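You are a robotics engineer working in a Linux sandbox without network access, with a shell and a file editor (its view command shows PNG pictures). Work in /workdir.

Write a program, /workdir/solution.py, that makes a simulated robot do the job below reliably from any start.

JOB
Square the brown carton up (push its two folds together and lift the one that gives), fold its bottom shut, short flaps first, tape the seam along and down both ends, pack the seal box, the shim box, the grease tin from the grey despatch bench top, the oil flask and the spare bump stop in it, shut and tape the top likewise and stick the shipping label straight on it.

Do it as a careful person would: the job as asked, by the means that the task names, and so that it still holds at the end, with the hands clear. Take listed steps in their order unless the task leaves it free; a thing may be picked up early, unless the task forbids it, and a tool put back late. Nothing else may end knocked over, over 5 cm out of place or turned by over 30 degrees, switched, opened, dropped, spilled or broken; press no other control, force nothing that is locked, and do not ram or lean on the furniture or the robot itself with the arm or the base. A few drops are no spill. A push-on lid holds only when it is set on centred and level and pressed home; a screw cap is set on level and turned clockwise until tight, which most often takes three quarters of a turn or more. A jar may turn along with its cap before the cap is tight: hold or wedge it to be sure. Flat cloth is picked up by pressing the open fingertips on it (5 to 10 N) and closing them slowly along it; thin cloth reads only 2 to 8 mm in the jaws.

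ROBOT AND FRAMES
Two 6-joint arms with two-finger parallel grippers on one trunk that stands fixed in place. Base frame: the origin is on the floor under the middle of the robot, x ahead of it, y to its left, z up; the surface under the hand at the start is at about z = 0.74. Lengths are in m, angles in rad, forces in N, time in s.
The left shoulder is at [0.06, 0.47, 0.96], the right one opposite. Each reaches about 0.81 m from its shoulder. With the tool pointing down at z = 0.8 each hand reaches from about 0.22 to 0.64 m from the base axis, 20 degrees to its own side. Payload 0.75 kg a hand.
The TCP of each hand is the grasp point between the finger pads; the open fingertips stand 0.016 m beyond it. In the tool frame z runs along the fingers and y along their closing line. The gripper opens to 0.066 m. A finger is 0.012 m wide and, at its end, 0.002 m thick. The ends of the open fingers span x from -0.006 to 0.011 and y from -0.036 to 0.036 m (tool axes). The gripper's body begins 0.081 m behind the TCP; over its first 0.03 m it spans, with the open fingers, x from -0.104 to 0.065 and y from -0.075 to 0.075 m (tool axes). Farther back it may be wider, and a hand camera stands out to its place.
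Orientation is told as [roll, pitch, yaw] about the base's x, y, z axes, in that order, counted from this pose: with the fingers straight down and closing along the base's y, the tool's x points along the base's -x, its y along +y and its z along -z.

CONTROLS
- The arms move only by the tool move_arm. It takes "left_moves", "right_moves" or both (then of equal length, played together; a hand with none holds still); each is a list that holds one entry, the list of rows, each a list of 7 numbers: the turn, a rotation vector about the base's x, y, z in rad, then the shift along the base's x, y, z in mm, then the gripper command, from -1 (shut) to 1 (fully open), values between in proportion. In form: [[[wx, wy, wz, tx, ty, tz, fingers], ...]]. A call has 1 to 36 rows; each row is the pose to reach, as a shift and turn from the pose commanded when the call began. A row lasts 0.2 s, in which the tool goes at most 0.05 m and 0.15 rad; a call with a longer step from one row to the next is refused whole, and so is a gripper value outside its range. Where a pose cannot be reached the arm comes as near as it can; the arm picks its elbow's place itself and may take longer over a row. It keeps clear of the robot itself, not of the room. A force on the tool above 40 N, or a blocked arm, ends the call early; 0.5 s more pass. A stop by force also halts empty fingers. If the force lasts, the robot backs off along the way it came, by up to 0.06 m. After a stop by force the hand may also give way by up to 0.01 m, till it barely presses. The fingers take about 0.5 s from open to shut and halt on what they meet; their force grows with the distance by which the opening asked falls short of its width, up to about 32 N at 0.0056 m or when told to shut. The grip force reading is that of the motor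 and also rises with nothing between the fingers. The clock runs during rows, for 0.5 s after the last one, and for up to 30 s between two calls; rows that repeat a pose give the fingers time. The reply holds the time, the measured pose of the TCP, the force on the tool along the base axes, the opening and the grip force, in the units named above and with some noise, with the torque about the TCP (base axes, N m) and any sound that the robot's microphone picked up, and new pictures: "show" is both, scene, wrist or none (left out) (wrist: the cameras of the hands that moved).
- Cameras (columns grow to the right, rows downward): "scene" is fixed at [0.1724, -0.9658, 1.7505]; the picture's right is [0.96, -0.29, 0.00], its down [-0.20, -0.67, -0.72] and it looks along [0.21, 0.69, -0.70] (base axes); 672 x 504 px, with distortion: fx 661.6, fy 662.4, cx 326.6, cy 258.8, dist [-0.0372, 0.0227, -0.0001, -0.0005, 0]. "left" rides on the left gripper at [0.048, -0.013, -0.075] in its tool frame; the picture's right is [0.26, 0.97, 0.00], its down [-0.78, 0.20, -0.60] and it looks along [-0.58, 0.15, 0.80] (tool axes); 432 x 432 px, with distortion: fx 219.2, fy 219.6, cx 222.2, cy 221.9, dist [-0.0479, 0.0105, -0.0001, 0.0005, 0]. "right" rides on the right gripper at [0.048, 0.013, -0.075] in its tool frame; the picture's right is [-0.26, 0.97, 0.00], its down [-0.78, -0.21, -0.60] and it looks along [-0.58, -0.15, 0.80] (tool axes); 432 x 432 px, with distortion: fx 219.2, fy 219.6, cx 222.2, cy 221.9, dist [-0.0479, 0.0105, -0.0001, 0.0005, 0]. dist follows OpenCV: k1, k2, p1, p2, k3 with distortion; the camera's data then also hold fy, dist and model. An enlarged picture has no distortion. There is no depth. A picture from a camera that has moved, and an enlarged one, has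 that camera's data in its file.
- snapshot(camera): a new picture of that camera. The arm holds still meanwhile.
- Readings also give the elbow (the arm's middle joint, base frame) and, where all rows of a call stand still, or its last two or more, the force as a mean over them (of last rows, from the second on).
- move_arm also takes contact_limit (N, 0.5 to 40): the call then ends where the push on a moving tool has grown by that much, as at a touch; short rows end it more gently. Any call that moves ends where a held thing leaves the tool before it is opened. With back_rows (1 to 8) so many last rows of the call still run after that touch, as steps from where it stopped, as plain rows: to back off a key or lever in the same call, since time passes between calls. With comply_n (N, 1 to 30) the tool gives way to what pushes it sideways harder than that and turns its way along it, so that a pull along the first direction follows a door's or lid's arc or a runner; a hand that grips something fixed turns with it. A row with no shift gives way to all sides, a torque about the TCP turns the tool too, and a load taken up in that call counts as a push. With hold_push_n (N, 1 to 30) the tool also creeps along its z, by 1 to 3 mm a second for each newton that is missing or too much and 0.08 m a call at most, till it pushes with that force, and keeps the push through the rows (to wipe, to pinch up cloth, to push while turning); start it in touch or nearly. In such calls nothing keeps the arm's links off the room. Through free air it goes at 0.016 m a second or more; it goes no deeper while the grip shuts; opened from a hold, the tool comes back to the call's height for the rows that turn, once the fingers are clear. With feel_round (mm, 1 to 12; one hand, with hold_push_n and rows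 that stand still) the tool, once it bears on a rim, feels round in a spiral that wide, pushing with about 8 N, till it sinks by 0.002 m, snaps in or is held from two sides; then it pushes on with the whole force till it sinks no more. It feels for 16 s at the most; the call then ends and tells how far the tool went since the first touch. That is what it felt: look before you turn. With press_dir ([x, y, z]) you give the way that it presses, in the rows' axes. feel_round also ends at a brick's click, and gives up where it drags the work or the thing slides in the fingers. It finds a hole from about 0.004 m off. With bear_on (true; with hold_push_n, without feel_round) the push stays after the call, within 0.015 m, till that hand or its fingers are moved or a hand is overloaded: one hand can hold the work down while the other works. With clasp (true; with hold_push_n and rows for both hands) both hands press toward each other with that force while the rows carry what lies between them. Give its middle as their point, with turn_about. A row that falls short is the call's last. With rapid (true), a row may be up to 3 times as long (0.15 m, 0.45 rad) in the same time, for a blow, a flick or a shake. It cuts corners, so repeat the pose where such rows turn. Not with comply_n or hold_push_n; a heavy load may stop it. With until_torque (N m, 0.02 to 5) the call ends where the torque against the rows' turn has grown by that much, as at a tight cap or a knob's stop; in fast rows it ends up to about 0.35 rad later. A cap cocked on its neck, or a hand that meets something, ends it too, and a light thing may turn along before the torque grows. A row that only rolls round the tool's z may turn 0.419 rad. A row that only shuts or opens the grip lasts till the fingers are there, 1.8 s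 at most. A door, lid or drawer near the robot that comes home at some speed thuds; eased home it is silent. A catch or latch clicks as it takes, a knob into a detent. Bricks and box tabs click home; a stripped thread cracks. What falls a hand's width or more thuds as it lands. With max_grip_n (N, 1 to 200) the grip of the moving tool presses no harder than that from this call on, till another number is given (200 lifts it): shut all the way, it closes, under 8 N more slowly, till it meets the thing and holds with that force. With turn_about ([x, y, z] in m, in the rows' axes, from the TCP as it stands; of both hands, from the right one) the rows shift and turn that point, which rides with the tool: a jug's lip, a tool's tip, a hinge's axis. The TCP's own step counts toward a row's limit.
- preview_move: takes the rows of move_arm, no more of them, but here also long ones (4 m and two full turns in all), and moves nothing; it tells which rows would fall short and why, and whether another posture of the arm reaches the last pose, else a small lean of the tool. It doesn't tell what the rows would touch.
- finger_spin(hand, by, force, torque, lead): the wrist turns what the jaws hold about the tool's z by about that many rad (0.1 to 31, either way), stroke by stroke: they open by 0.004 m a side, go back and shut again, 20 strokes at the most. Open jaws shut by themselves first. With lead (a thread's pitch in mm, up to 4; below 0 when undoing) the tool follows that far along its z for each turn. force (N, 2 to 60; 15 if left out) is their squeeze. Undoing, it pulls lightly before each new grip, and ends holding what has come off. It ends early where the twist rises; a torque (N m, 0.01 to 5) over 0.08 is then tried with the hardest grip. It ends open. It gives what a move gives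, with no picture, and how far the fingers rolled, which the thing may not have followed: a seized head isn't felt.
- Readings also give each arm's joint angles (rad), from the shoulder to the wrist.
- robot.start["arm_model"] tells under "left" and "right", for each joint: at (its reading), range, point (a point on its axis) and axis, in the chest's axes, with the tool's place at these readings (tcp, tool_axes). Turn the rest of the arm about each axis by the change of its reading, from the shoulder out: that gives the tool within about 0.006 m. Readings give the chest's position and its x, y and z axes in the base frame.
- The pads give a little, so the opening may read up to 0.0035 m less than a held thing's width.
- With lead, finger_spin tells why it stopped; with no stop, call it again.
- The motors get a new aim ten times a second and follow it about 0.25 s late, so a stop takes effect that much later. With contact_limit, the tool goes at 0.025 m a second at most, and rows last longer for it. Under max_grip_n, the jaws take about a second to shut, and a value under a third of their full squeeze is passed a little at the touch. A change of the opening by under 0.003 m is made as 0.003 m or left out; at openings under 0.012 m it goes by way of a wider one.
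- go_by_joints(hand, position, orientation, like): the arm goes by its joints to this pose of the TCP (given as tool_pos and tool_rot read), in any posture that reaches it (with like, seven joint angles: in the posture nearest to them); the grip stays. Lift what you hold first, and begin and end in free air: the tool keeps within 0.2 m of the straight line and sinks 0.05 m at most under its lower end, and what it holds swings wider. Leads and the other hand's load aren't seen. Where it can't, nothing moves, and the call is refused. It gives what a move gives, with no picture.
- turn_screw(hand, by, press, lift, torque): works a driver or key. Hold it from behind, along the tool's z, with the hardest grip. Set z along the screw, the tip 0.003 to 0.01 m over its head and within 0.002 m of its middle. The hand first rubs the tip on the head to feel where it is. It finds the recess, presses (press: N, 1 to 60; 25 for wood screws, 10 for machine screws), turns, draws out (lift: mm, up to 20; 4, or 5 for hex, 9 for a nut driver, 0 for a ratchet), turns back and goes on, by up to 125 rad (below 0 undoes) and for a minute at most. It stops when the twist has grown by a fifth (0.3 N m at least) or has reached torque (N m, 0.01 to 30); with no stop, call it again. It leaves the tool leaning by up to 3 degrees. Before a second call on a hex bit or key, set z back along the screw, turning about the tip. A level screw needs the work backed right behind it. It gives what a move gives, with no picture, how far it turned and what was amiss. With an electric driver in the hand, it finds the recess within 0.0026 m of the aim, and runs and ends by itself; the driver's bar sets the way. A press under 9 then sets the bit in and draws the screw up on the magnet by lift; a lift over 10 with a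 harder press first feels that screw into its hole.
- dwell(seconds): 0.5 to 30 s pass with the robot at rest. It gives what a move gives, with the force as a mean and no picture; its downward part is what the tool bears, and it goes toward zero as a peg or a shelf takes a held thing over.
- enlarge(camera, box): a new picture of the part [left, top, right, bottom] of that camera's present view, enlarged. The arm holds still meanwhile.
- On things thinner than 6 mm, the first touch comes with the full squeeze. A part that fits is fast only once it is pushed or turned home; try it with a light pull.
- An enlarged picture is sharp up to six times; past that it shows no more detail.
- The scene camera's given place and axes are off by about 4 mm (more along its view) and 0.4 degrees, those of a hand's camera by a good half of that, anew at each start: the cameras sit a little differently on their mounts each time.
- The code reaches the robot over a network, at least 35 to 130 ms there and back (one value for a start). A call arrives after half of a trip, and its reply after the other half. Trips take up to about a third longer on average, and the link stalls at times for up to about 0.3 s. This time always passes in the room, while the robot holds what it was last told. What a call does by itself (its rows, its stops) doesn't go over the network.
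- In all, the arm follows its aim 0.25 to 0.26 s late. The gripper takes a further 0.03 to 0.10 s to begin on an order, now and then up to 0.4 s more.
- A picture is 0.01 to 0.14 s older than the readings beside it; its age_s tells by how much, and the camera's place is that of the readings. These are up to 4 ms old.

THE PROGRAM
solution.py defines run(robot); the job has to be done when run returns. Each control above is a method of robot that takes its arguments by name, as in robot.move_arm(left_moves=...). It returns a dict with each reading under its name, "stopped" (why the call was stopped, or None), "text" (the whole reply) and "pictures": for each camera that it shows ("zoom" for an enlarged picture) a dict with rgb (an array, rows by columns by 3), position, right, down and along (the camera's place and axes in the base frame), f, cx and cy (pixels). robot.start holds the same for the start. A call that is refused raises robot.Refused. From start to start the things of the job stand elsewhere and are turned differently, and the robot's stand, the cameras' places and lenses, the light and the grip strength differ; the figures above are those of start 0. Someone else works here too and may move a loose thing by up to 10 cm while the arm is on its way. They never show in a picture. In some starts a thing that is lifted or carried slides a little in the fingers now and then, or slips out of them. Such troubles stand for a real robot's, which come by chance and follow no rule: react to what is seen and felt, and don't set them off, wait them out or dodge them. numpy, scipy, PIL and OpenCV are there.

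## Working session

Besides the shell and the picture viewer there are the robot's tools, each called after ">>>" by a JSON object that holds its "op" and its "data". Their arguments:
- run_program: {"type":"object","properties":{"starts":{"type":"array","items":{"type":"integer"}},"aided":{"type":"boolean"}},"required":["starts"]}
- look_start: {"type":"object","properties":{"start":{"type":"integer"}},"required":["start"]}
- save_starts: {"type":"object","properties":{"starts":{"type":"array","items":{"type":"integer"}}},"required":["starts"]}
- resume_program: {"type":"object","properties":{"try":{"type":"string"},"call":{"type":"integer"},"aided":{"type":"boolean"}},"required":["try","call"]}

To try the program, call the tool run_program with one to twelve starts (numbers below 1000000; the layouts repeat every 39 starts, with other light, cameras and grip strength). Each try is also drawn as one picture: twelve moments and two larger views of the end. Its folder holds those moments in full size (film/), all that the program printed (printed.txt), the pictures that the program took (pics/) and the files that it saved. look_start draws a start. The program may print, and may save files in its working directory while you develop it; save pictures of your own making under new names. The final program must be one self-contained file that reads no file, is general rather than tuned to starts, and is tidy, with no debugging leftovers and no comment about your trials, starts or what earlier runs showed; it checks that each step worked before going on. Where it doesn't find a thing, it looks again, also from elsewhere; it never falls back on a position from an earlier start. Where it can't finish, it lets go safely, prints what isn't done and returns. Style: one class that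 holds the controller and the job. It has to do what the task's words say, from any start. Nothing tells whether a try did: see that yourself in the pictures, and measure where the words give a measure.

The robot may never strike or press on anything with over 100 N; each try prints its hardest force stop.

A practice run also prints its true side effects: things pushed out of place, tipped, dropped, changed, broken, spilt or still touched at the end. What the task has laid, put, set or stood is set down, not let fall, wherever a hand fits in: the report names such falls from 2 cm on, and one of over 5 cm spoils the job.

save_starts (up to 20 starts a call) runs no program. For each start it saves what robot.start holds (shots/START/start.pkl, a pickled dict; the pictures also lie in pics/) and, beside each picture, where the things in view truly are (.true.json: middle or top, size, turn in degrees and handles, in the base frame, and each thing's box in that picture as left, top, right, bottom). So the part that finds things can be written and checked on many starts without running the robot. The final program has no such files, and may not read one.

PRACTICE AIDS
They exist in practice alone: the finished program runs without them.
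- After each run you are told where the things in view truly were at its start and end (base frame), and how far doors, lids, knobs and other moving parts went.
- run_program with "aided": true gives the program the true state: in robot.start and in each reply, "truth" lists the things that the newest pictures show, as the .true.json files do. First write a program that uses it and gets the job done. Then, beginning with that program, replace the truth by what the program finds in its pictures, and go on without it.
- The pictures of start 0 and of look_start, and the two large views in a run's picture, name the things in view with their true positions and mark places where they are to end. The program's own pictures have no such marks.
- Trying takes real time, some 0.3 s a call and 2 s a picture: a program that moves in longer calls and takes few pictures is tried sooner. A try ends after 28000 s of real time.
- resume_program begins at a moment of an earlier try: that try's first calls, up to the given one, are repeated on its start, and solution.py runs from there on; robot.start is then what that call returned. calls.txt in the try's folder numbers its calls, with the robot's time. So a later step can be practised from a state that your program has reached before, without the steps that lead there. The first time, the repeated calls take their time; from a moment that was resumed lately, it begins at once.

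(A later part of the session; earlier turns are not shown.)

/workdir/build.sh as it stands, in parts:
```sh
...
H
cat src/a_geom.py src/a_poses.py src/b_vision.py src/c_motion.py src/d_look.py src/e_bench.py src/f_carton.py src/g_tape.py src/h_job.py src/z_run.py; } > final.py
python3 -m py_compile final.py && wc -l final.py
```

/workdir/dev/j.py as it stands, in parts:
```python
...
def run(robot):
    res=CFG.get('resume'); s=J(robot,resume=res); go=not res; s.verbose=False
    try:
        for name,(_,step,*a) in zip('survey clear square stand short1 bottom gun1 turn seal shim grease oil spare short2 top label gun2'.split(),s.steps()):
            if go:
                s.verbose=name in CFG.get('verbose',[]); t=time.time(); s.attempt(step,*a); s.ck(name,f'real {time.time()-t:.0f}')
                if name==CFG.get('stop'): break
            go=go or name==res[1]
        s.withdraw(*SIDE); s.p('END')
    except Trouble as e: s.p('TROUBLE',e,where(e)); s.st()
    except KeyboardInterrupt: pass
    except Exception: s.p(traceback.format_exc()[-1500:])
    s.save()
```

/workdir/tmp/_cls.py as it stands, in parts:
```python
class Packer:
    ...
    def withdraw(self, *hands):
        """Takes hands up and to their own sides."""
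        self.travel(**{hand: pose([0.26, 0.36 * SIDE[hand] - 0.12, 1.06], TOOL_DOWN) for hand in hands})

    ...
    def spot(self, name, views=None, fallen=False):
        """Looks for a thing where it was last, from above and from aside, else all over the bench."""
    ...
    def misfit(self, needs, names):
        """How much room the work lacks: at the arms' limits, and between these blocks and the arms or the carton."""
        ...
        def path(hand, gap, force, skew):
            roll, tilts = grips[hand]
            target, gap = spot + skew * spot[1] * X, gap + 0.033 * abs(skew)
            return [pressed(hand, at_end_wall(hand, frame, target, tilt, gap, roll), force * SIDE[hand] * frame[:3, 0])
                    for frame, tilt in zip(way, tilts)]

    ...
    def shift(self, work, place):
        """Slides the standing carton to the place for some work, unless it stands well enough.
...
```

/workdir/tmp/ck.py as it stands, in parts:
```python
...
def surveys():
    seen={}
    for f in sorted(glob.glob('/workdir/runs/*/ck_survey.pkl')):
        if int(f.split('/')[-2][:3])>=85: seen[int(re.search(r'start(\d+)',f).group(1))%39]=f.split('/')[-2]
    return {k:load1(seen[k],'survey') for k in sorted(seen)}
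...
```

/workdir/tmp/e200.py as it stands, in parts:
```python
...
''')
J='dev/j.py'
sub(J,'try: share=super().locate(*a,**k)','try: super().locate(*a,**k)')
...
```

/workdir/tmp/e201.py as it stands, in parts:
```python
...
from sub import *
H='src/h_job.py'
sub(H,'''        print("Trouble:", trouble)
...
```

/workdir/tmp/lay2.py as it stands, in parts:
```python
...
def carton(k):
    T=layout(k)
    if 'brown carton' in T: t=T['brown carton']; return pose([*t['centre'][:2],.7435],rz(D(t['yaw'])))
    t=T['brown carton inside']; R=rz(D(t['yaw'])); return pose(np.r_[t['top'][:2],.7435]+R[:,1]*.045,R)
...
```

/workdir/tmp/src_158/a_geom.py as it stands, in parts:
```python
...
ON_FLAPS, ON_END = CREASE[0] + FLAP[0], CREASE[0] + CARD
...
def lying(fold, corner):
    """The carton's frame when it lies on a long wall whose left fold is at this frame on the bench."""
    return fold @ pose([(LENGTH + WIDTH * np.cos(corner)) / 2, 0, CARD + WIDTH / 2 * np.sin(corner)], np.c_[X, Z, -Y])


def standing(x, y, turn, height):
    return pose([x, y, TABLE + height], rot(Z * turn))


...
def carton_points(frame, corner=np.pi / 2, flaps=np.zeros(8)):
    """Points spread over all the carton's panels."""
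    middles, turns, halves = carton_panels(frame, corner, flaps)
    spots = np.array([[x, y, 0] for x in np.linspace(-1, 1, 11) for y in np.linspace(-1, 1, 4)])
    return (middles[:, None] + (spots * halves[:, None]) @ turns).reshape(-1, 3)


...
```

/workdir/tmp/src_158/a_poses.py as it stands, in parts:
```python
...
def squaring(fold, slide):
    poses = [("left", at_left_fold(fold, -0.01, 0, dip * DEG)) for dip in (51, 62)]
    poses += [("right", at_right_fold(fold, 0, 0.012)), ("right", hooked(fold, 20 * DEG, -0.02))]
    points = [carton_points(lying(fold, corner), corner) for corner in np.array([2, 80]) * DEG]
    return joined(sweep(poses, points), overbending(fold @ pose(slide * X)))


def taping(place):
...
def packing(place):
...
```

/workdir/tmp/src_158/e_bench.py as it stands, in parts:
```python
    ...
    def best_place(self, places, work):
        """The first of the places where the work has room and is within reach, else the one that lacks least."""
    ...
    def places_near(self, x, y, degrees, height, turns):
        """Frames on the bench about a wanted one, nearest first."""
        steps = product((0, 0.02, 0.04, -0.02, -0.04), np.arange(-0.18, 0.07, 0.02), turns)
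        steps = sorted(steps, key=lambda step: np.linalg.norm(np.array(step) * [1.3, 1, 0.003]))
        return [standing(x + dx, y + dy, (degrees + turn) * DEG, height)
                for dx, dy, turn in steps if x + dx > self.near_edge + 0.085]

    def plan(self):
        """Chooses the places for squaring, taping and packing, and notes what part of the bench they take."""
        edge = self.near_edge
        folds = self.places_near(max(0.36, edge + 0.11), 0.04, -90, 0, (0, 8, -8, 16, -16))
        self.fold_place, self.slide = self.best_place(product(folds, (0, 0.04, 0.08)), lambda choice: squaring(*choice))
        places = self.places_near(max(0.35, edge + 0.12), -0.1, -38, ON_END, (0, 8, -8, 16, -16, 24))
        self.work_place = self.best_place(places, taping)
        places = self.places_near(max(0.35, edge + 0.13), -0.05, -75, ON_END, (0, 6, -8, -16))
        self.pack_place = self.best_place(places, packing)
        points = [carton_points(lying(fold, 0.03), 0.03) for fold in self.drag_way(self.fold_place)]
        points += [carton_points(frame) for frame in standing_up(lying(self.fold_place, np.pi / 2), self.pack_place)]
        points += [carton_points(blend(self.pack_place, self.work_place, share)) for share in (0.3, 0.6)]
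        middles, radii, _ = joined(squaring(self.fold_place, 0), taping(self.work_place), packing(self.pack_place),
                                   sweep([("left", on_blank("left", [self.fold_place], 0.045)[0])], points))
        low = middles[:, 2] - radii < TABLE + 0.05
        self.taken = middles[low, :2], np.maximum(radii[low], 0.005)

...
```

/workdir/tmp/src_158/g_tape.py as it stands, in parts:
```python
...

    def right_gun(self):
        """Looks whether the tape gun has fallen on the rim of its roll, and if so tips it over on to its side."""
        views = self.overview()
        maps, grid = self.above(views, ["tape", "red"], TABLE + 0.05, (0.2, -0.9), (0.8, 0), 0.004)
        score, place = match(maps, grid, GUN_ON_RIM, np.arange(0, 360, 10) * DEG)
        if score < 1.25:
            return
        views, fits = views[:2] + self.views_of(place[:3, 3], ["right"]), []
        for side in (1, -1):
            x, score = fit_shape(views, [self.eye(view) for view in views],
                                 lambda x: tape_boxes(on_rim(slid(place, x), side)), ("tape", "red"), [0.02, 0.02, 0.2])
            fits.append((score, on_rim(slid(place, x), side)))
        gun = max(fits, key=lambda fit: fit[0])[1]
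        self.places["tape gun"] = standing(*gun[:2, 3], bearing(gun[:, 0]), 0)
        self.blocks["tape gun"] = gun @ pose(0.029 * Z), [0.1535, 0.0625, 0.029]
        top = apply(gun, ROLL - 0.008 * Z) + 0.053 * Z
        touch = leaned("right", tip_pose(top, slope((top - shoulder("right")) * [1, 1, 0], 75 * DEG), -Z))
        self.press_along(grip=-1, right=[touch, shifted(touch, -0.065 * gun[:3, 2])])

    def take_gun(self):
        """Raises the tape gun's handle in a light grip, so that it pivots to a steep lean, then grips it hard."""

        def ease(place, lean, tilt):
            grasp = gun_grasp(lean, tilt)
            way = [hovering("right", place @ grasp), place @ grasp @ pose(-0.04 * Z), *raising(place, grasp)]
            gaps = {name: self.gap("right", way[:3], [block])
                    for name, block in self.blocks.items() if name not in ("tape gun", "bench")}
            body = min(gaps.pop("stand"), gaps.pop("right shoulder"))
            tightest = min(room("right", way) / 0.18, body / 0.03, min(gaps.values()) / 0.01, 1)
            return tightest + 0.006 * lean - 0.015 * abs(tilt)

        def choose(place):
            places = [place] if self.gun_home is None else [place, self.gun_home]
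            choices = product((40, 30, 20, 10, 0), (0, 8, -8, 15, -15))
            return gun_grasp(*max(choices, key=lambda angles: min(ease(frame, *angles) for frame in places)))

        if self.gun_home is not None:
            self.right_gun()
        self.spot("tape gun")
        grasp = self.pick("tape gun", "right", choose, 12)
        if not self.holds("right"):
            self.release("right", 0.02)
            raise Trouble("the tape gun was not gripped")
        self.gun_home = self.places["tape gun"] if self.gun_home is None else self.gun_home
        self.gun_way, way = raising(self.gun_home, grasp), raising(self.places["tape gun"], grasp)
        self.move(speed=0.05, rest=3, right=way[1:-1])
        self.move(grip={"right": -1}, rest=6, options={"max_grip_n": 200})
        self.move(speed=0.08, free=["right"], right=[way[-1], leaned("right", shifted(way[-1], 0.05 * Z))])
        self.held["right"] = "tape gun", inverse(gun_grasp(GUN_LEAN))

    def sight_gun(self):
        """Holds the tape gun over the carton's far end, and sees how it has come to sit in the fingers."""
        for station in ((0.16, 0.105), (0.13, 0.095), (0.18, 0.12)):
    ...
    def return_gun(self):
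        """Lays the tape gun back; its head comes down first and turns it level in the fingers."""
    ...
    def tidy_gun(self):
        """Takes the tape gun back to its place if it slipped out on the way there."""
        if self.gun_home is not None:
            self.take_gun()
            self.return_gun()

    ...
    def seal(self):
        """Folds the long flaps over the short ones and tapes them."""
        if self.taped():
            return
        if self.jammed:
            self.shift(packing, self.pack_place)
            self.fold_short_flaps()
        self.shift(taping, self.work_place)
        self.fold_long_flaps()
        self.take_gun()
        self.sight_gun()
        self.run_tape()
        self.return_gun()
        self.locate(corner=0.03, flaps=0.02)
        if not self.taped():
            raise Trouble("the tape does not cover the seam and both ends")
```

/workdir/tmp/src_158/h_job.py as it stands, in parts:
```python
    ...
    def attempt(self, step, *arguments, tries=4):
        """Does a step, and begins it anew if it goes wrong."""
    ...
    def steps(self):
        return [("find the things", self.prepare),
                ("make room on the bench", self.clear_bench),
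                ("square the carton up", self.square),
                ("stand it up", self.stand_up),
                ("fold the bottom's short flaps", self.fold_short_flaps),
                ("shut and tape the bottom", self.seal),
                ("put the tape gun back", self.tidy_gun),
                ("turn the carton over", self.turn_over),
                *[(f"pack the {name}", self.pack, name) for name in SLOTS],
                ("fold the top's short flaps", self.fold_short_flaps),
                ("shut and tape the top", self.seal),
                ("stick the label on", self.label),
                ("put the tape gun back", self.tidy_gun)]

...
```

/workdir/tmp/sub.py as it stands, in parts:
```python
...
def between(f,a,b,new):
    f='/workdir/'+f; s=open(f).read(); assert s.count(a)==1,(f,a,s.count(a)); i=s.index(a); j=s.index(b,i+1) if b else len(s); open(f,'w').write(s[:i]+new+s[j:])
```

View /workdir/runs/161_start70/film.png

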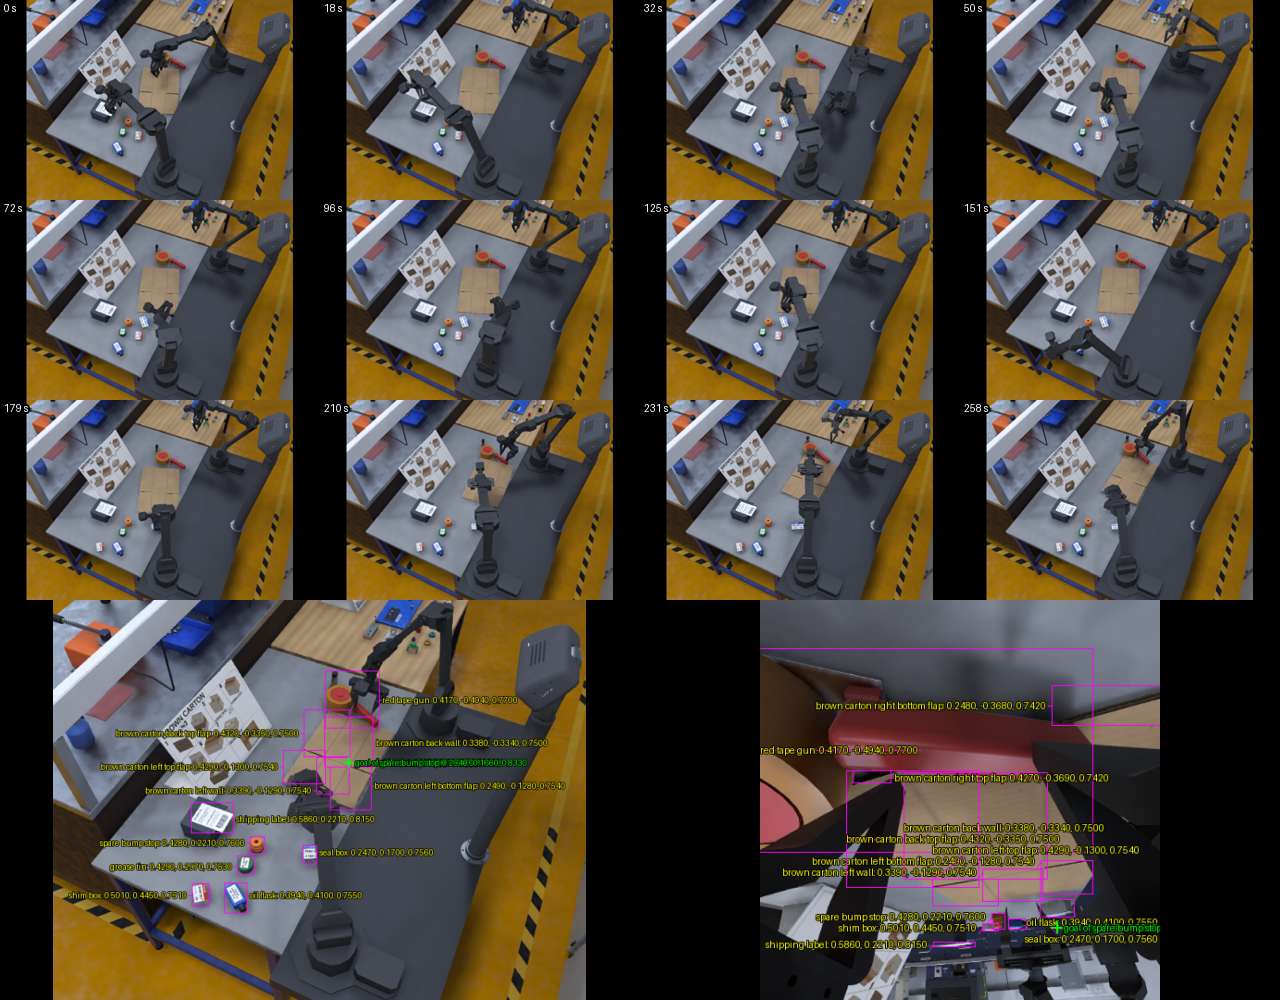

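```bash
cd /workdir && cat dev/k5.py; sed -n 1,75p src/a_geom.py; python3 - <<'E'
import sys; sys.path.insert(0,'/workdir/tmp')
from ck import *
for k,s in surveys().items():
    m=[round(1e3*s.misfit((*w[:2],9),["tape gun"])) for w in (squaring(s.fold_place,getattr(s,'slide',0)),taping(s.work_place),packing(s.pack_place))]
    print(k,m,f'{s.left_edge:.2f} {s.places["tape gun"][1,3]:.2f}',end=' | ')
E
```

```text
from j import *
def around_views(s,name,c):
    hand=min(SIDE,key=lambda h:np.linalg.norm(c-shoulder(h))-.03*SIDE[h]); way=bearing(shoulder(hand)-c); s.tag=name
    for aside,near,height in ((0,.04,.25),(1.2,.13,.3),(-1.2,.13,.3)):
        s.look(hand,c,[c+(near+out)*heading(way+aside)+height*Z for out in (0,.04,.08,.13,.18,-.09)])
    s.tag=''; s.picture('scene')
def drop(s,name,rng):
    s.spot(name); P=s.places[name]
    for hand in SIDE:
        G=s.grasps(name,hand,P,[0,10,25,40],s.around(name))
        if G: break
    else: s.p('skip',name); return
    s.withdraw(OTHER[hand]); s.take_item(name,hand,lambda p:G[0])
    for _ in range(200):
        at=P[:3,3]+[0,0,rng.uniform(.1,.15)]; at[:2]+=(np.array([.42,.15])-at[:2])*.3
        z=slope(heading(bearing(at-shoulder(hand))+rng.uniform(-.8,.8)),rng.uniform(-20,40)*DEG)
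        T=pose(at,axes(z,rot(z*rng.uniform(-3,3))@-Z)); q,m=joints_for(hand,T)
        up=(T@s.held[hand][1])[2,2]
        if m>.1 and s.clearance(hand,q,s.aim[OTHER[hand]])>.02 and up<(-.3 if _<150 and rng.random()<.9 and name=='grease tin' else .4): break
    else: s.set_down(hand,P); return
    s.travel(**{hand:T}); s.move(grip={hand:1},rest=4); s.move(**{hand:s.back_off(hand,.05)}); s.move(**{hand:s.raised(hand,.1)}); return hand
def flip(s,place,side):
    tail=apply(place,[-.138,-.0165*side,.027]); home=s.places['tape gun']; end=apply(home,[-.138,-.0165,.027]); ahead=home[:3,0]
    T=max((tip_pose(tail,slope(place[:3,0],dip*DEG),sg*place[:3,0]) for dip in (90,70,110,50,130) for sg in (1,-1)),key=lambda T:s.merit('right',T,s.around('tape gun')))
    sg=np.sign(T[:3,0]@place[:3,0]); s.p('merit',s.merit('right',T,s.around('tape gun')),sg)
    s.travel(grip={'right':.5},right=hovering('right',T)); s.move(speed=.05,right=T); s.move(grip={'right':-1},rest=6,options={'max_grip_n':20}); s.st('grip')
    over=end+.1*ahead+.3*Z
    s.move(speed=.1,free=['right'],right=[shifted(T,.12*Z),tip_pose(over,-Z,sg*place[:3,0])]); s.st('up'); s.picture('scene'); s.p(s.truth['red tape gun'])
    s.swing(right=tip_pose(over,-Z,-sg*ahead)); s.call('dwell',seconds=1); s.picture('scene'); s.p(s.truth['red tape gun'])
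    s.move(speed=.06,right=[tip_pose(p,-Z,-sg*ahead) for p in (over-.035*Z,end+.24*Z,end)]); s.st('down')
    s.move(grip={'right':.5},rest=3); s.move(free=['right'],right=s.raised('right',.12)); s.picture('scene'); s.p(s.truth['red tape gun'])
def run(robot):
    s=J(robot); rng=np.random.default_rng(int(robot.start['left_tool_pos'][0]*1e4))
    try:
        s.survey(); s.plan(); s.ck('survey'); s.views=[]
        try:
            s.spot('tape gun'); flip(s,s.places['tape gun'],1); around_views(s,'tape gun',s.places['tape gun'][:3,3]); s.withdraw('right'); s.ck('gun')
        except Trouble as e: s.p('TROUBLE',e,where(e)); s.held={}; s.let_go()
        for name in SLOTS:
            try:
                hand=drop(s,name,rng)
                if not hand: continue
                del s.held[hand]; s.withdraw(hand); s.picture('scene'); t=s.truth[name]; c=np.array(t['centre'])
                s.p(name,'to',t['centre'],'tilt',t['tilt'],'h',round(t['foot_top_z'][1]-t['foot_top_z'][0],3))
                if c[2]<.7: continue
                s.places[name]=standing(*c[:2],t['yaw']*DEG,0); s.blocks[name]=thing_block(name,s.places[name]); around_views(s,name,c)
            except Trouble as e: s.p('TROUBLE',name,e,where(e)); s.held={}; s.let_go()
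        s.withdraw(*SIDE); s.ck('dropped')
    except Exception: s.p(traceback.format_exc()[-1500:])
    s.save()
from contextlib import suppress
from functools import partial
from itertools import cycle, islice, product

import cv2
import numpy as np
from scipy.ndimage import map_coordinates
from scipy.spatial.transform import Rotation

X, Y, Z = np.eye(3)
DEG = np.pi / 180
CUBE = np.array(list(np.ndindex(2, 2, 2))) * 2.0 - 1
TABLE = 0.74
SIDE = {"left": 1, "right": -1}
CAMERAS = ("left", "right", "scene")
FIXTURES = ("label", "tape gun", "board", "stand")
OTHER = {"left": "right", "right": "left"}
RAMP = 0.006 * np.arange(15)
JOINT_LOW = np.array([-3.05, -1.815, 0.035, -3.05, 0.2, -3.05])
JOINT_HIGH = np.array([3.05, 1.22, 3.106, 3.05, 2.199, 3.05])
STIFFNESS = np.array([50, 250, 260, 75, 250, 8.6])
TOOL_DOWN = np.diag([-1.0, 1.0, -1.0])
FINGERTIP = np.array([0.0025, 0.0, 0.016])
FINGER_EDGES = np.array([[0.0104, 0.0412, 0.004], [0.0086, 0.0332, 0.016],
                         [-0.0017, 0.0332, 0.016], [-0.0038, 0.0332, 0.004]])
FINGER_HULL = np.array([*product((-0.004, 0.011), (-0.002, 0.005), [0.018]),
                        *product((-0.027, 0.027), (-0.002, 0.03), [-0.042]),
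                        *product((-0.027, 0.027), (0, 0.03), [-0.068])])
FINGER_BALLS = [(0.001, 0.011, 0.005), (0.004, -0.004, 0.01), (0.007, -0.024, 0.016), (0.011, -0.048, 0.022)]

# Carton: inner length and width, card thickness, and for the long and the short sides the
# crease's distance from the walls' middle and the flap's length.
LENGTH, WIDTH, CARD = 0.24, 0.17, 0.0035
CREASE, FLAP, SLOT = (0.051, 0.047), (0.085, 0.086), 0.004
ON_FLAPS, ON_END = CREASE[0] + FLAP[0], CREASE[0] + CARD
OPEN, SHUT = np.zeros(4), np.full(4, np.pi / 2)
LABEL_Y = 0.038

# Spots inside the carton that the hands clasp it in line with, to stand it up and to turn it over.
STANDING_SPOT, TURNING_SPOT = np.array([0, 0.028, 0.02]), np.array([0, 0, -0.02])

# Each item's place in the carton, clear of the short flaps' sweep, and the hand's lean (degrees) that lets it in.
SLOTS = {
    "seal box": ((-0.005, -0.04, 0), 16),
    "shim box": ((0.08, -0.04, 0), 36),
    "grease tin": ((-0.005, -0.04, 0.03), 24),
    "oil flask": ((0, 0.04, 0), 10),
    "spare bump stop": ((0, 0.04, 0.028), 20),
}

# The tape gun in its own frame (x along the handle, z along the axle): its roll, its roller and balls that cover it.
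ROLL, ROLLER, GUN_LEAN = np.array([0.036, 0.01, 0.029]), np.array([0.1415, -0.05, 0.029]), 53
AT_END, AT_TOP = LENGTH / 2 + CARD + 0.012, ON_END + 0.012
GUN_BALLS = np.array([[*ROLL, 0.056], [*ROLLER, 0.028], [0.1, -0.03, 0.029, 0.03], [-0.14, -0.0165, 0.029, 0.02]])

# Ranges of hue and saturation, and the least brightness against the bench.
COLOURS = {
    "card": ((24, 42), (0.2, 0.52), 0.15),
    "tape": ((20, 35.5), (0.53, 0.84), 0.3),
    "orange": ((13, 28.5), (0.47, 2), 0.3),
    "amber": ((13, 38), (0.44, 2), 0.3),
    "red": ((-14, 11), (0.22, 2), 0.4),
    "green": ((120, 165), (0.17, 2), 0.25),
    "blue": ((208, 236), (0.2, 2), 0.6),
    "grey": ((-99, 399), (-1, 0.14), 0.66),
}

# Patterns of things seen from above. A part is a colour map, a weight, a shape and the holes in that shape;
# a shape is a disc (x, y, radius) or a rectangle (x, y, half length, half width).
BLANK = [("card", 1, (0, 0, 0.205, 0.136)), ("card", -0.7, (0, 0, 0.245, 0.176), (0, 0, 0.205, 0.136))]
BOARD = [("light", 4, (0.006, 0, 0.006, 0.21)), ("light", -3, (-0.006, 0, 0.006, 0.21)),
         ("grey", 2, (-0.006, 0, 0.006, 0.21)), ("light", 1, (0.04, 0, 0.04, 0.21))]
FLASK_CAP = [("dark", 0.4, (0.038, 0, 0.006, 0.008)),
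             ("dark", -0.35, (0.038, 0, 0.006, 0.02), (0.038, 0, 0.006, 0.011))]
GUN_ON_RIM = [("tape", 1, (0.02, 0, 0.065, 0.02)), ("tape", -1, (0.02, 0, 0.065, 0.05), (0.02, 0, 0.065, 0.03)),
0 [0, 0, 0] 0.40 -0.54 | 1 [0, 0, 0] 0.40 -0.55 | 2 [0, 0, 0] 0.35 -0.64 | 3 [0, 0, 0] 0.35 -0.58 | 4 [0, 0, 0] 0.25 -0.70 | 5 [0, 0, 0] 0.30 -0.63 | 6 [0, 0, 0] 0.34 -0.63 | 7 [5, 0, 0] 0.36 -0.63 | 8 [0, 0, 0] 0.35 -0.60 | 9 [0, 0, 0] 0.35 -0.63 | 10 [12, 0, 0] 0.30 -0.60 | 11 [12, 0, 0] 0.45 -0.45 | 12 [0, 0, 0] 0.50 -0.49 | 13 [1, 0, 0] 0.40 -0.56 | 14 [0, 0, 0] 0.35 -0.57 | 15 [12, 0, 0] 0.50 -0.45 | 16 [0, 0, 0] 0.31 -0.68 | 17 [0, 0, 0] 0.36 -0.58 | 18 [12, 0, 0] 0.35 -0.60 | 19 [0, 0, 0] 0.40 -0.52 | 20 [0, 0, 0] 0.30 -0.67 | 21 [2, 0, 0] 0.45 -0.50 | 22 [0, 0, 0] 0.39 -0.58 | 23 [0, 0, 0] 0.40 -0.54 | 25 [0, 0, 0] 0.35 -0.62 | 27 [0, 0, 0] 0.39 -0.59 | 28 [0, 0, 0] 0.40 -0.55 | 29 [7, 0, 0] 0.35 -0.60 | 30 [0, 0, 0] 0.40 -0.55 | 31 [49, 0, 0] 0.51 -0.37 | 37 [6, 0, 0] 0.35 -0.59 | 
```

```bash
cd /workdir && sed -n 75,135p src/a_geom.py; grep -n "def tip_pose" -A6 src/a_geom.py; grep -n "def axes" -A8 src/a_geom.py; grep -n "def slope" -A5 src/a_geom.py; grep -n "def on_rim" -A6 src/a_geom.py; ls runs/160_start74/pics | tail -30 | tr '\n' ' '; cat tmp/pm.py
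```

```text
GUN_ON_RIM = [("tape", 1, (0.02, 0, 0.065, 0.02)), ("tape", -1, (0.02, 0, 0.065, 0.05), (0.02, 0, 0.065, 0.03)),
              ("tape", -0.5, (-0.12, 0, 0.05, 0.02)), ("red", 1, (-0.12, 0, 0.05, 0.015)), ("red", -2, (0, 0, 0.05))]


def striped_box(colour, length, width):
    box, stripe = (0, 0, length, width), (0, 0.74 * width, length, 0.26 * width)
    white = (0, -0.26 * width, length, 0.74 * width)
    around = (0, -0.26 * width - 0.004, length + 0.006, 0.74 * width + 0.002)
    return [(colour, 1, stripe), (colour, -1, (0, 0.74 * width, length + 0.008, 0.26 * width + 0.008), stripe),
            ("light", 0.7, white), ("light", -0.7, around, box), (colour, -1, around)]


def plain(colour, weight, *shape):
    return [(colour, weight, shape), (colour, -weight, (*shape[:2], *np.add(shape[2:], 0.008)), shape)]


def box_sides(colour, length, width, height):
    """How a box looks with its underside or one of its narrow sides up; one of the long ones bears a stripe."""
    sizes = (length, width, height), (length, height / 2, 2 * width), (width, height / 2, 2 * length)
    return [(*sizes[1], striped_box(colour, *sizes[1][:2]))] + [
        (x, y, z, plain("light", 2.2, 0, 0, x, y) + [(colour, -1, (0, 0, x + 0.012, y + 0.012))]) for x, y, z in sizes]


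# Things on the bench: half length, half width, height and pattern.
THINGS = {
    "seal box": (0.0375, 0.025, 0.032, striped_box("blue", 0.0375, 0.025)),
    "shim box": (0.0275, 0.02, 0.022, striped_box("red", 0.0275, 0.02)),
    "grease tin": (0.0255, 0.0255, 0.026, [
        ("green", 1.4, (0, 0, 0.0255), (0, 0, 0.019)),
        ("green", -0.6, (0, 0, 0.011)),
        ("green", -0.7, (0, 0, 0.031), (0, 0, 0.0255))]),
    "oil flask": (0.047, 0.022, 0.03, [
        ("blue", 1, (-0.011, 0, 0.036, 0.022), (-0.011, 0, 0.029, 0.015)),
        ("blue", -0.5, (-0.011, 0, 0.028, 0.014)),
        ("blue", -0.5, (-0.011, 0, 0.042, 0.028), (-0.011, 0, 0.036, 0.022)), *FLASK_CAP]),
    "spare bump stop": (0.022, 0.022, 0.04, [
        ("orange", 0.5, (0, 0, 0.019), (0, 0, 0.007)), ("amber", 0.2, (0, 0, 0.019), (0, 0, 0.007)),
        ("amber", -0.4, (0, 0, 0.03), (0, 0, 0.022)),
        ("glow", -0.6, (0, 0, 0.0055)), ("glow", 0.6, (0, 0, 0.016), (0, 0, 0.007))]),
    "label": (0.057, 0.038, 0.075, [
        ("light", 1.3, (0, 0, 0.057, 0.038), (0, 0, 0.05, 0.031)),
        ("light", -1.3, (0, 0, 0.064, 0.045), (0, 0, 0.057, 0.038)),
        ("dark", 0.4, (0.025, 0, 0.056, 0.058), (0, 0, 0.06, 0.04))]),
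    "tape gun": (0.1535, 0.0625, 0.05, [
        ("red", 0.5, (0.036, 0.01, 0.037)),
        ("red", -0.4, (0.036, 0.01, 0.05), (0.036, 0.01, 0.038)),
        ("red", 0.7, (-0.089, -0.0165, 0.064, 0.0105)),
        ("red", -0.7, (-0.093, -0.0165, 0.068, 0.018), (-0.089, -0.0165, 0.064, 0.0105))]),
}

# The other ways that an item can lie after a fall, told likewise; the bump stop on its side as far up as its axis.
FALLEN = {
    "seal box": box_sides("blue", *THINGS["seal box"][:3]),
    "shim box": box_sides("red", *THINGS["shim box"][:3]),
    "grease tin": [(0.0255, 0.0255, 0.026, plain("green", 1.3, 0, 0, 0.0255)),
                   (0.0255, 0.013, 0.051, plain("green", 1.3, 0, 0, 0.023, 0.013))],
    "oil flask": [(0.047, width, height, plain("blue", 1.1, -0.011, 0, 0.036, width) + FLASK_CAP)
                  for width, height in ((0.022, 0.03), (0.015, 0.044))],
    "spare bump stop": [(0.022, 0.022, 0.026, plain("orange", 1.1, 0, 0, 0.023))],
}

214:def tip_pose(point, z, x):
215-    """Tool pose with the middle between the fingertips at point."""
216-    return pose(point, axes(z, x)) @ pose(-FINGERTIP)
217-
218-
219-def slope(towards, angle):
220-    """Direction that runs along towards and dips by angle."""
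207:def axes(z, x):
208-    """Axes with z as given and x as near as can be to the given one."""
209-    z = unit(z)
210-    x = unit(x - z * np.dot(x, z))
211-    return np.c_[x, np.cross(z, x), z]
212-
213-
214-def tip_pose(point, z, x):
215-    """Tool pose with the middle between the fingertips at point."""
219:def slope(towards, angle):
220-    """Direction that runs along towards and dips by angle."""
221-    return np.cos(angle) * unit(towards) - np.sin(angle) * Z
222-
223-
224-# ---------------------------------------------------------------- arms
415:def on_rim(place, side):
416-    """The tape gun's frame when its roll stands on its rim at a place, with the roller up (side 1) or down (-1)."""
417-    lean, height = {1: (20, 0.052), -1: (-6, 0.059)}[side]
418-    return at_height(place, height) @ pose(axes=rot(-Y * lean * DEG) @ rot(-X * side * np.pi / 2)) @ pose(-ROLL)
419-
420-
421-def thing_balls(name):
934_left.json 934_left.png 937_left.json 937_left.png 939_scene.json 939_scene.png 942_right.json 942_right.png 945_right.json 945_right.png 948_right.json 948_right.png 951_right.json 951_right.png 954_right.json 954_right.png 958_left.json 958_left.png 961_left.json 961_left.png 964_left.json 964_left.png 966_scene.json 966_scene.png 969_right.json 969_right.png 972_right.json 972_right.png 975_right.json 975_right.png """montage of a run's pictures: pm.py RUN first last [size] [cols]"""
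import sys,glob,os,cv2,numpy as np
run,a,b=sys.argv[1],int(sys.argv[2]),int(sys.argv[3]); S=int(sys.argv[4]) if len(sys.argv)>4 else 330; C=int(sys.argv[5]) if len(sys.argv)>5 else 4
F=sorted((int(os.path.basename(f).split('_')[0]),f) for f in glob.glob(f'/workdir/runs/{run}/pics/*.png'))
I=[]
for n,f in F:
    if a<=n<=b:
        im=cv2.resize(cv2.imread(f),(S,S),interpolation=cv2.INTER_AREA); cv2.putText(im,os.path.basename(f)[:-4],(4,16),0,.55,(0,255,255),2); I.append(im)
I+= [np.zeros_like(I[0])]*(-len(I)%C)
cv2.imwrite('/workdir/tmp/m1.png',np.vstack([np.hstack(I[k:k+C]) for k in range(0,len(I),C)])); print(len(I))
```

```bash
cd /workdir && python3 tmp/pm.py 160_start74 966 975 300 4
```

```text
4
```

View /workdir/tmp/m1.png

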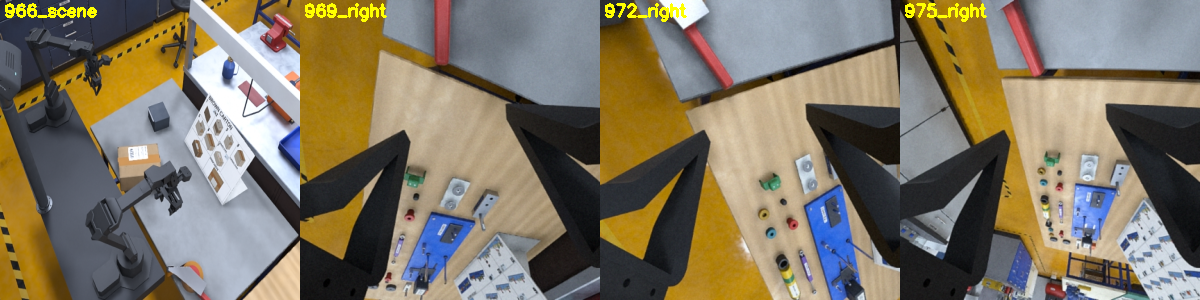

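```bash
cd /workdir && python3 - <<'E'
import cv2,numpy as np,glob
F=['runs/160_start74/pics/%s.png'%n for n in ('951_right','954_right')]
G=sorted(glob.glob('runs/146_start41/pics/*_right.png'),key=lambda f:int(f.split('/')[-1].split('_')[0]))[-5:]
print(G)
I=[cv2.imread(f) for f in F+G[:4]]
cv2.imwrite('tmp/m1.png',np.vstack([np.hstack(I[:3]),np.hstack(I[3:6])]))
E
sed -n 1,110p src/b_vision.py
```

```text
['runs/146_start41/pics/525_right.png', 'runs/146_start41/pics/528_right.png', 'runs/146_start41/pics/531_right.png', 'runs/146_start41/pics/534_right.png', 'runs/146_start41/pics/537_right.png']
# ---------------------------------------------------------------- pictures


def arm_foot(hand, errors):
    return shifted(turned(np.eye(4), errors[6:9], shoulder(hand)), errors[9:12])


def true_pose(hand, errors, joints):
    """True tool pose for joint readings. Errors: six joint offsets, the arm's turn and shift, its camera's."""
    return arm_foot(hand, errors) @ forward(hand, joints + errors[:6])


def camera_pose(picture):
    left, _, right = np.linalg.svd(np.array([picture["right"], picture["down"], picture["along"]], float).T)
    return pose(picture["position"], left @ right)


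def straighten(picture):
    """The picture's lens matrix and its colours, free of distortion."""
    lens = np.array([[picture["f"], 0, picture["cx"]], [0, picture["f"], picture["cy"]], [0, 0, 1]])
    rgb = picture["rgb"]
    if "dist" in picture:
        real = lens + np.diag([0, picture["fy"] - picture["f"], 0])
        rgb = cv2.undistort(rgb, real, np.array(picture["dist"], float), None, lens)
    return lens, cv2.GaussianBlur(rgb.astype(np.float32), (0, 0), 0.7)


def bench_colour(view, eye, rgb):
    """The colour of the grey bench in this view, or None if too little of it shows."""
    pixels = np.round(project(view, eye, level_grid((0.25, -0.75), (0.53, 0.35), 0.006, TABLE).reshape(-1, 3)))
    columns, rows = pixels[((pixels >= 0) & (pixels < rgb.shape[1::-1])).all(axis=1)].astype(int).T
    colours = rgb[rows, columns]
    neutral = colours.min(axis=1) > np.maximum(0.75 * colours.max(axis=1), 60)
    colours = colours[neutral & (colours[:, 2] > 0.95 * colours[:, 0])]
    if len(colours) < 200:
        return None
    return np.median(colours[colours[:, 1] > 0.7 * np.percentile(colours[:, 1], 80)], axis=0)


def band(value, low, high, soft):
    return np.clip(np.minimum(value - low, high - value) / soft + 0.5, 0, 1)


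def colour_maps(picture, grey):
    """A map of each colour that matters, taken against the bench's grey; overexposed reds look too yellow."""
    rgb = picture / grey
    hue, saturation, value = np.moveaxis(cv2.cvtColor(rgb, cv2.COLOR_RGB2HSV), 2, 0)
    hue = (hue + 60) % 360 - 60 - 5 * band(picture[..., 0], 249, 999, 8)
    maps = {name: band(hue, *hues, 5) * band(saturation, *saturations, 0.1) * band(value, dark, 9, 0.15)
            for name, (hues, saturations, dark) in COLOURS.items()}
    light = np.log(np.clip(cv2.morphologyEx(rgb.min(axis=2), cv2.MORPH_CLOSE, np.ones((5, 5))), 0.7, 1.5))
    return dict(maps, value=value, saturation=saturation, warmth=rgb[..., 0] - rgb[..., 2], light=light,
                dark=band(value, -1, 0.6, 0.3), glow=maps["amber"] * np.log(np.maximum(value / 0.3, 1)))


def level_grid(low, high, step, height):
    """Points on a level plane; rows run along x and columns along y."""
    lines = [np.arange(start, end, step) for start, end in zip(low, high)]
    return np.stack(np.meshgrid(*lines, [height], indexing="ij"), -1)[:, :, 0]


def project(view, eye, points):
    local = (np.asarray(points, float) - eye[:3, 3]) @ eye[:3, :3]
    return local[..., :2] / np.maximum(local[..., 2:], 1e-3) * view["lens"][0, 0] + view["lens"][:2, 2]


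def sample(image, pixels):
    return map_coordinates(image, [pixels[..., 1], pixels[..., 0]], order=1)


def fill_hull(mask, pixels):
    cv2.fillConvexPoly(mask, cv2.convexHull(np.round(np.clip(pixels, -9000, 9000) * 16).astype(np.int32)), 1, shift=4)


def silhouette(view, eye, boxes):
    mask = np.zeros(view["value"].shape, np.uint8)
    for pixels in project(view, eye, corners(boxes)):
        fill_hull(mask, pixels)
    return mask


def box_points(boxes, which, spots):
    middles, turns, halves = boxes
    return middles[which] + np.einsum("ni,nij->nj", spots * halves[which], turns[which])


def outline(view, eye, boxes):
    """Points on the boxes' edges that lie on their common outline: boxes, spots, pixels and normals."""
    which, spots, runs = [], [], []
    for k, half in enumerate(boxes[2]):
        for axis in np.nonzero(half > 0.004)[0]:
            steps = (np.arange(int(half[axis] / 0.005) + 1) + 0.5) / (int(half[axis] / 0.005) + 1) * 2 - 1
            for corner in CUBE[CUBE[:, axis] > 0]:
                spots.append(np.where(np.arange(3) == axis, steps[:, None], corner))
                which += [k] * len(steps)
                runs += [boxes[1][k, axis]] * len(steps)
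    which, spots, runs = np.array(which), np.concatenate(spots), np.array(runs)
    points = box_points(boxes, which, spots)
    pixels = project(view, eye, points)
    normals = (project(view, eye, points + 1e-3 * runs) - pixels)[:, ::-1] * [1, -1]
    normals /= np.linalg.norm(normals, axis=1)[:, None] + 1e-9
    beyond = np.einsum("nci,ni->nc", project(view, eye, corners(boxes))[which] - pixels[:, None], normals)
    normals *= -np.sign(beyond.mean(axis=1))[:, None]
    keep = (np.minimum(beyond.max(axis=1), -beyond.min(axis=1)) < 0.01) & ((points - eye[:3, 3]) @ eye[:3, 2] > 0.03)
    mask = silhouette(view, eye, boxes).astype(np.float32)
    for off in (2, 4):
        keep &= sample(mask, pixels + off * normals) < 0.3
    keep &= sample(view["known"], pixels) > 0.99
    return which[keep], spots[keep], pixels[keep], normals[keep]
```

View /workdir/tmp/m1.png

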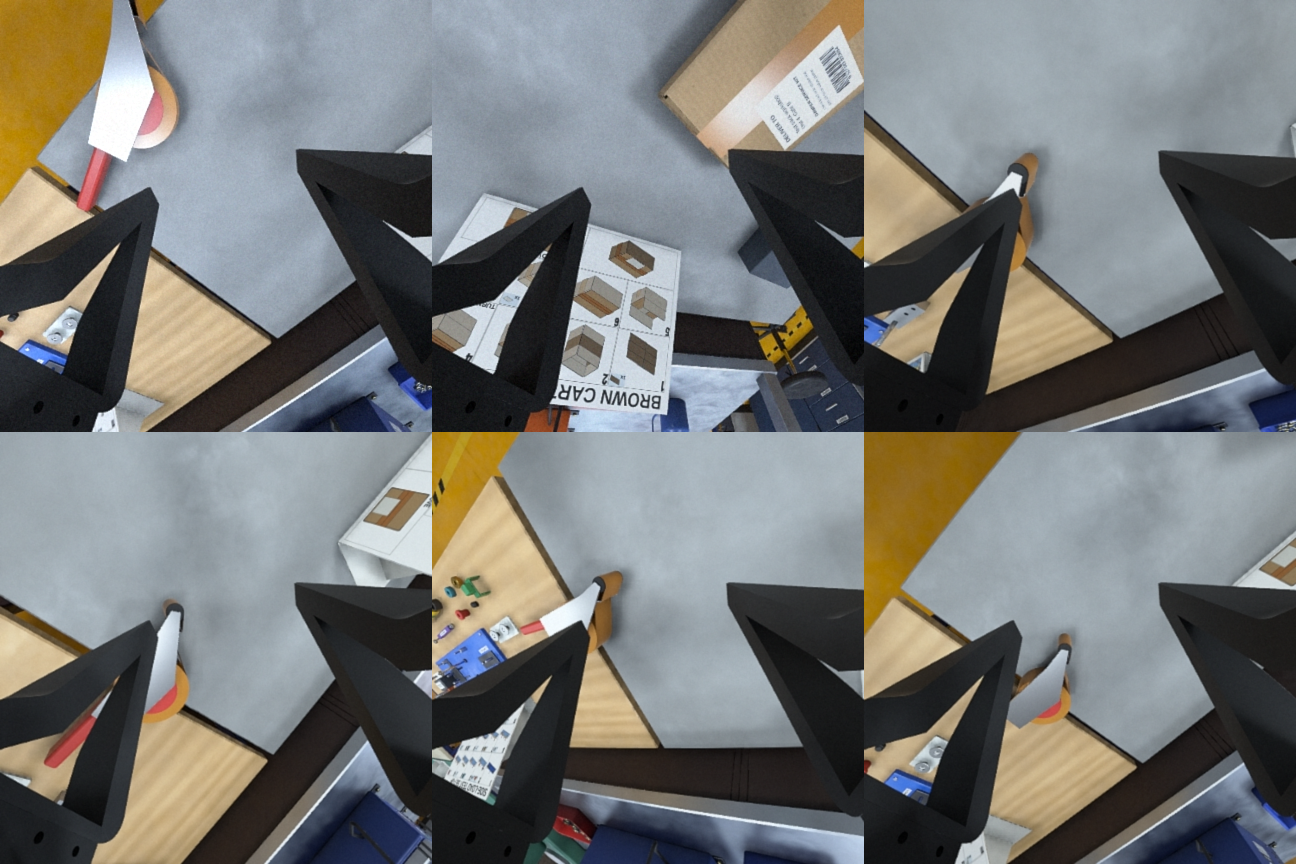

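```bash
cd /workdir && python3 - <<'E'
import sys; sys.path.insert(0,'tmp'); from sub import *
between('src/e_bench.py','    def plan(self):','        points = [carton_points(lying(fold, 0.03), 0.03)','''    def plan(self):
        """Chooses the places for taping, packing and squaring."""
        edge = self.near_edge
        places = self.places_near(max(0.35, edge + 0.12), -0.1, -38, ON_END, (0, 8, -8, 16, -16, 24))
        self.work_place = self.best_place(places, taping)
        places = self.places_near(max(0.35, edge + 0.13), -0.05, -75, ON_END, (0, 6, -8, -16))
        self.pack_place = self.best_place(places, packing)
        self.plan_squaring()

    def plan_squaring(self):
        """Chooses the place for squaring, and notes what part of the bench the whole work then takes."""
        folds = self.places_near(max(0.36, self.near_edge + 0.11), 0.04, -90, 0, (0, 8, -8, 16, -16))
        self.fold_place, self.slide = self.best_place(product(folds, (0, 0.04, 0.08)), lambda choice: squaring(*choice))
''')
sub('src/g_tape.py','''        if self.gun_home is not None:
            self.right_gun()
        self.spot("tape gun")
        grasp''','''        self.spot("tape gun")
        grasp''')
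sub('src/g_tape.py','''        if self.gun_home is not None:
            self.take_gun()
            self.return_gun()
''','''        if self.gun_home is not None:
            self.right_gun()
            self.take_gun()
            self.return_gun()

    def clear_gun(self):
        """Lays the tape gun aside until it is needed, if it leaves no room for squaring the carton."""
        needs = squaring(self.fold_place, self.slide)
        if self.misfit(needs, ["tape gun"]) > self.misfit(needs, []) + 0.02:
            home = self.spot("tape gun")
            self.gun_home = standing(home[0, 3], home[1, 3] - 0.12, 0, 0)
            self.attempt(self.tidy_gun)
            self.gun_home = home
            self.withdraw("right")
            self.plan_squaring()
''')
sub('src/g_tape.py','''        """Takes the tape gun back to its place if it slipped out on the way there."""''','''        """Takes the tape gun to its place, if it lies elsewhere."""''')
sub('src/g_tape.py','''        if self.jammed:
            self.shift(packing''','''        if self.gun_home is not None:
            self.right_gun()
        if self.jammed:
            self.shift(packing''')
sub('src/g_tape.py','''    def right_gun(self):
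        """Looks whether''','''    def tip_gun(self):
        """Looks whether''')
sub('src/g_tape.py','''    def take_gun(self):''','''    def right_gun(self):
        """Looks how the tape gun lies that may have fallen, and gets it to lie on its proper side."""
        self.tip_gun()
        self.spot("tape gun")

    def take_gun(self):''')
sub('src/h_job.py','''                ("make room on the bench", self.clear_bench),''','''                ("move the tape gun out of the way", self.clear_gun),
                ("make room on the bench", self.clear_bench),''')
sub('dev/j.py',"'survey clear square","'survey gun0 clear square")
E
grep -n "gun_home" src/*.py | cut -c1-150; ./cfg.sh '{"stop":"turn","fatal":3}'
```

```text
src/c_motion.py:13:        self.misses, self.gun_home, self.fold_pushes = [], None, cycle((16, 19, 14, 22))
src/g_tape.py:41:            places = [place] if self.gun_home is None else [place, self.gun_home]
src/g_tape.py:50:        self.gun_home = self.places["tape gun"] if self.gun_home is None else self.gun_home
src/g_tape.py:51:        self.gun_way, way = raising(self.gun_home, grasp), raising(self.places["tape gun"], grasp)
src/g_tape.py:77:        self.held["right"] = "tape gun", inverse(self.gun_way[0]) @ self.gun_home
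src/g_tape.py:78:        self.gun_home = None
src/g_tape.py:84:        if self.gun_home is not None:
src/g_tape.py:94:            self.gun_home = standing(home[0, 3], home[1, 3] - 0.12, 0, 0)
src/g_tape.py:96:            self.gun_home = home
src/g_tape.py:188:        if self.gun_home is not None:
```

>>> {"op": "run_program", "data": {"starts": [70], "aided": true}}

```text
start 70: the program ran to its end; ended at 822 s after 433 calls; force stops 0; side effects: none; picture: runs/162_start70/film.png
truly, at the start (base frame, m): seal box middle [0.333, 0.176, 0.756], turned 134.0 degrees; brown carton inside top [0.295, -0.056, 0.828], turned -69.0 degrees; shim box middle [0.325, 0.276, 0.751], turned 116.0 degrees; grease tin middle [0.429, 0.297, 0.753], turned 110.0 degrees; oil flask middle [0.394, 0.41, 0.755], turned 146.0 degrees; spare bump stop middle [0.428, 0.221, 0.76], turned 98.0 degrees; shipping label middle [0.586, 0.221, 0.815], turned -87.0 degrees; brown carton left wall middle [0.325, -0.007, 0.749], turned to 2.0 degrees (shut 90.0, open 0.0); brown carton left top flap middle [0.409, 0.024, 0.749], turned to 0.0 degrees (shut 90.0, open 0.0); brown carton left bottom flap middle [0.24, -0.039, 0.749], turned to 0.0 degrees (shut 90.0, open 0.0); brown carton front top flap middle [0.425, -0.007, 0.742], turned to 0.0 degrees (shut 90.0, open 0.0); brown carton front bottom flap middle [0.249, -0.073, 0.742], turned to 0.0 degrees (shut 90.0, open 0.0); label feeder middle [0.612, 0.222, 0.777], turned -87.0 degrees; brown carton back wall middle [0.397, -0.199, 0.752], turned to 178.0 degrees (shut 90.0, open 0.0); brown carton back top flap middle [0.484, -0.166, 0.752], turned to 0.0 degrees (shut 90.0, open 0.0); brown carton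 back bottom flap middle [0.309, -0.232, 0.752], turned to 0.0 degrees (shut 90.0, open 0.0)
truly, at the end (base frame, m): brown carton middle [0.445, 0.002, 0.792], turned -76.0 degrees; seal box middle [0.531, 0.389, 0.756], turned 170.0 degrees; shim box middle [0.455, 0.306, 0.751], turned 65.0 degrees; grease tin middle [0.458, 0.47, 0.753], turned -125.0 degrees; oil flask middle [0.394, 0.41, 0.755], turned 146.0 degrees; spare bump stop middle [0.293, 0.353, 0.76], turned 137.0 degrees; shipping label middle [0.586, 0.221, 0.815], turned -87.0 degrees; brown carton left top flap middle [0.332, 0.096, 0.882], turned to -0.8 degrees (shut 90.0, open 0.0); brown carton left wall middle [0.332, 0.096, 0.792], turned to 87.7 degrees (shut 90.0, open 0.0); brown carton back top flap middle [0.282, -0.046, 0.886], turned to 5.1 degrees (shut 90.0, open 0.0); brown carton front top flap middle [0.445, 0.002, 0.886], turned to -0.6 degrees (shut 90.0, open 0.0); red tape gun middle [0.437, -0.392, 0.769], turned -13.0 degrees; brown carton back wall middle [0.278, -0.047, 0.792], turned to 92.3 degrees (shut 90.0, open 0.0); brown carton right top flap middle [0.391, -0.14, 0.882], turned to 0.2 degrees (shut 90.0, open 0.0); brown carton back bottom flap middle [0.32, -0.036, 0.742], turned to 90.3 degrees (shut 90.0, open 0.0); brown carton front bottom flap middle [0.403, -0.009, 0.742], turned to 90.2 degrees (shut 90.0, open 0.0)
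truly, parts that move: brown carton left wall turns from 90 (shut) to 0 (open) degrees: 2 at the start, 2 to 135 on the way, 87.7 at the end; brown carton left top flap turns from 90 (shut) to 0 (open) degrees: 0 at the start, -0.9 to 0.1 on the way, -0.8 at the end; brown carton left bottom flap turns from 90 (shut) to 0 (open) degrees: 0 at the start, 0 to 144.7 on the way, 90.2 at the end; brown carton front top flap turns from 90 (shut) to 0 (open) degrees: 0 at the start, -1.1 to 1.1 on the way, -0.6 at the end; brown carton front bottom flap turns from 90 (shut) to 0 (open) degrees: 0 at the start, -0.2 to 90.3 on the way, 90.2 at the end; brown carton back wall turns from 90 (shut) to 0 (open) degrees: 178 at the start, 45 to 178 on the way, 92.3 at the end; brown carton back top flap turns from 90 (shut) to 0 (open) degrees: 0 at the start, 0 to 5.1 on the way, 5.1 at the end; brown carton back bottom flap turns from 90 (shut) to 0 (open) degrees: 0 at the start, 0 to 90.3 on the way, 90.3 at the end
```

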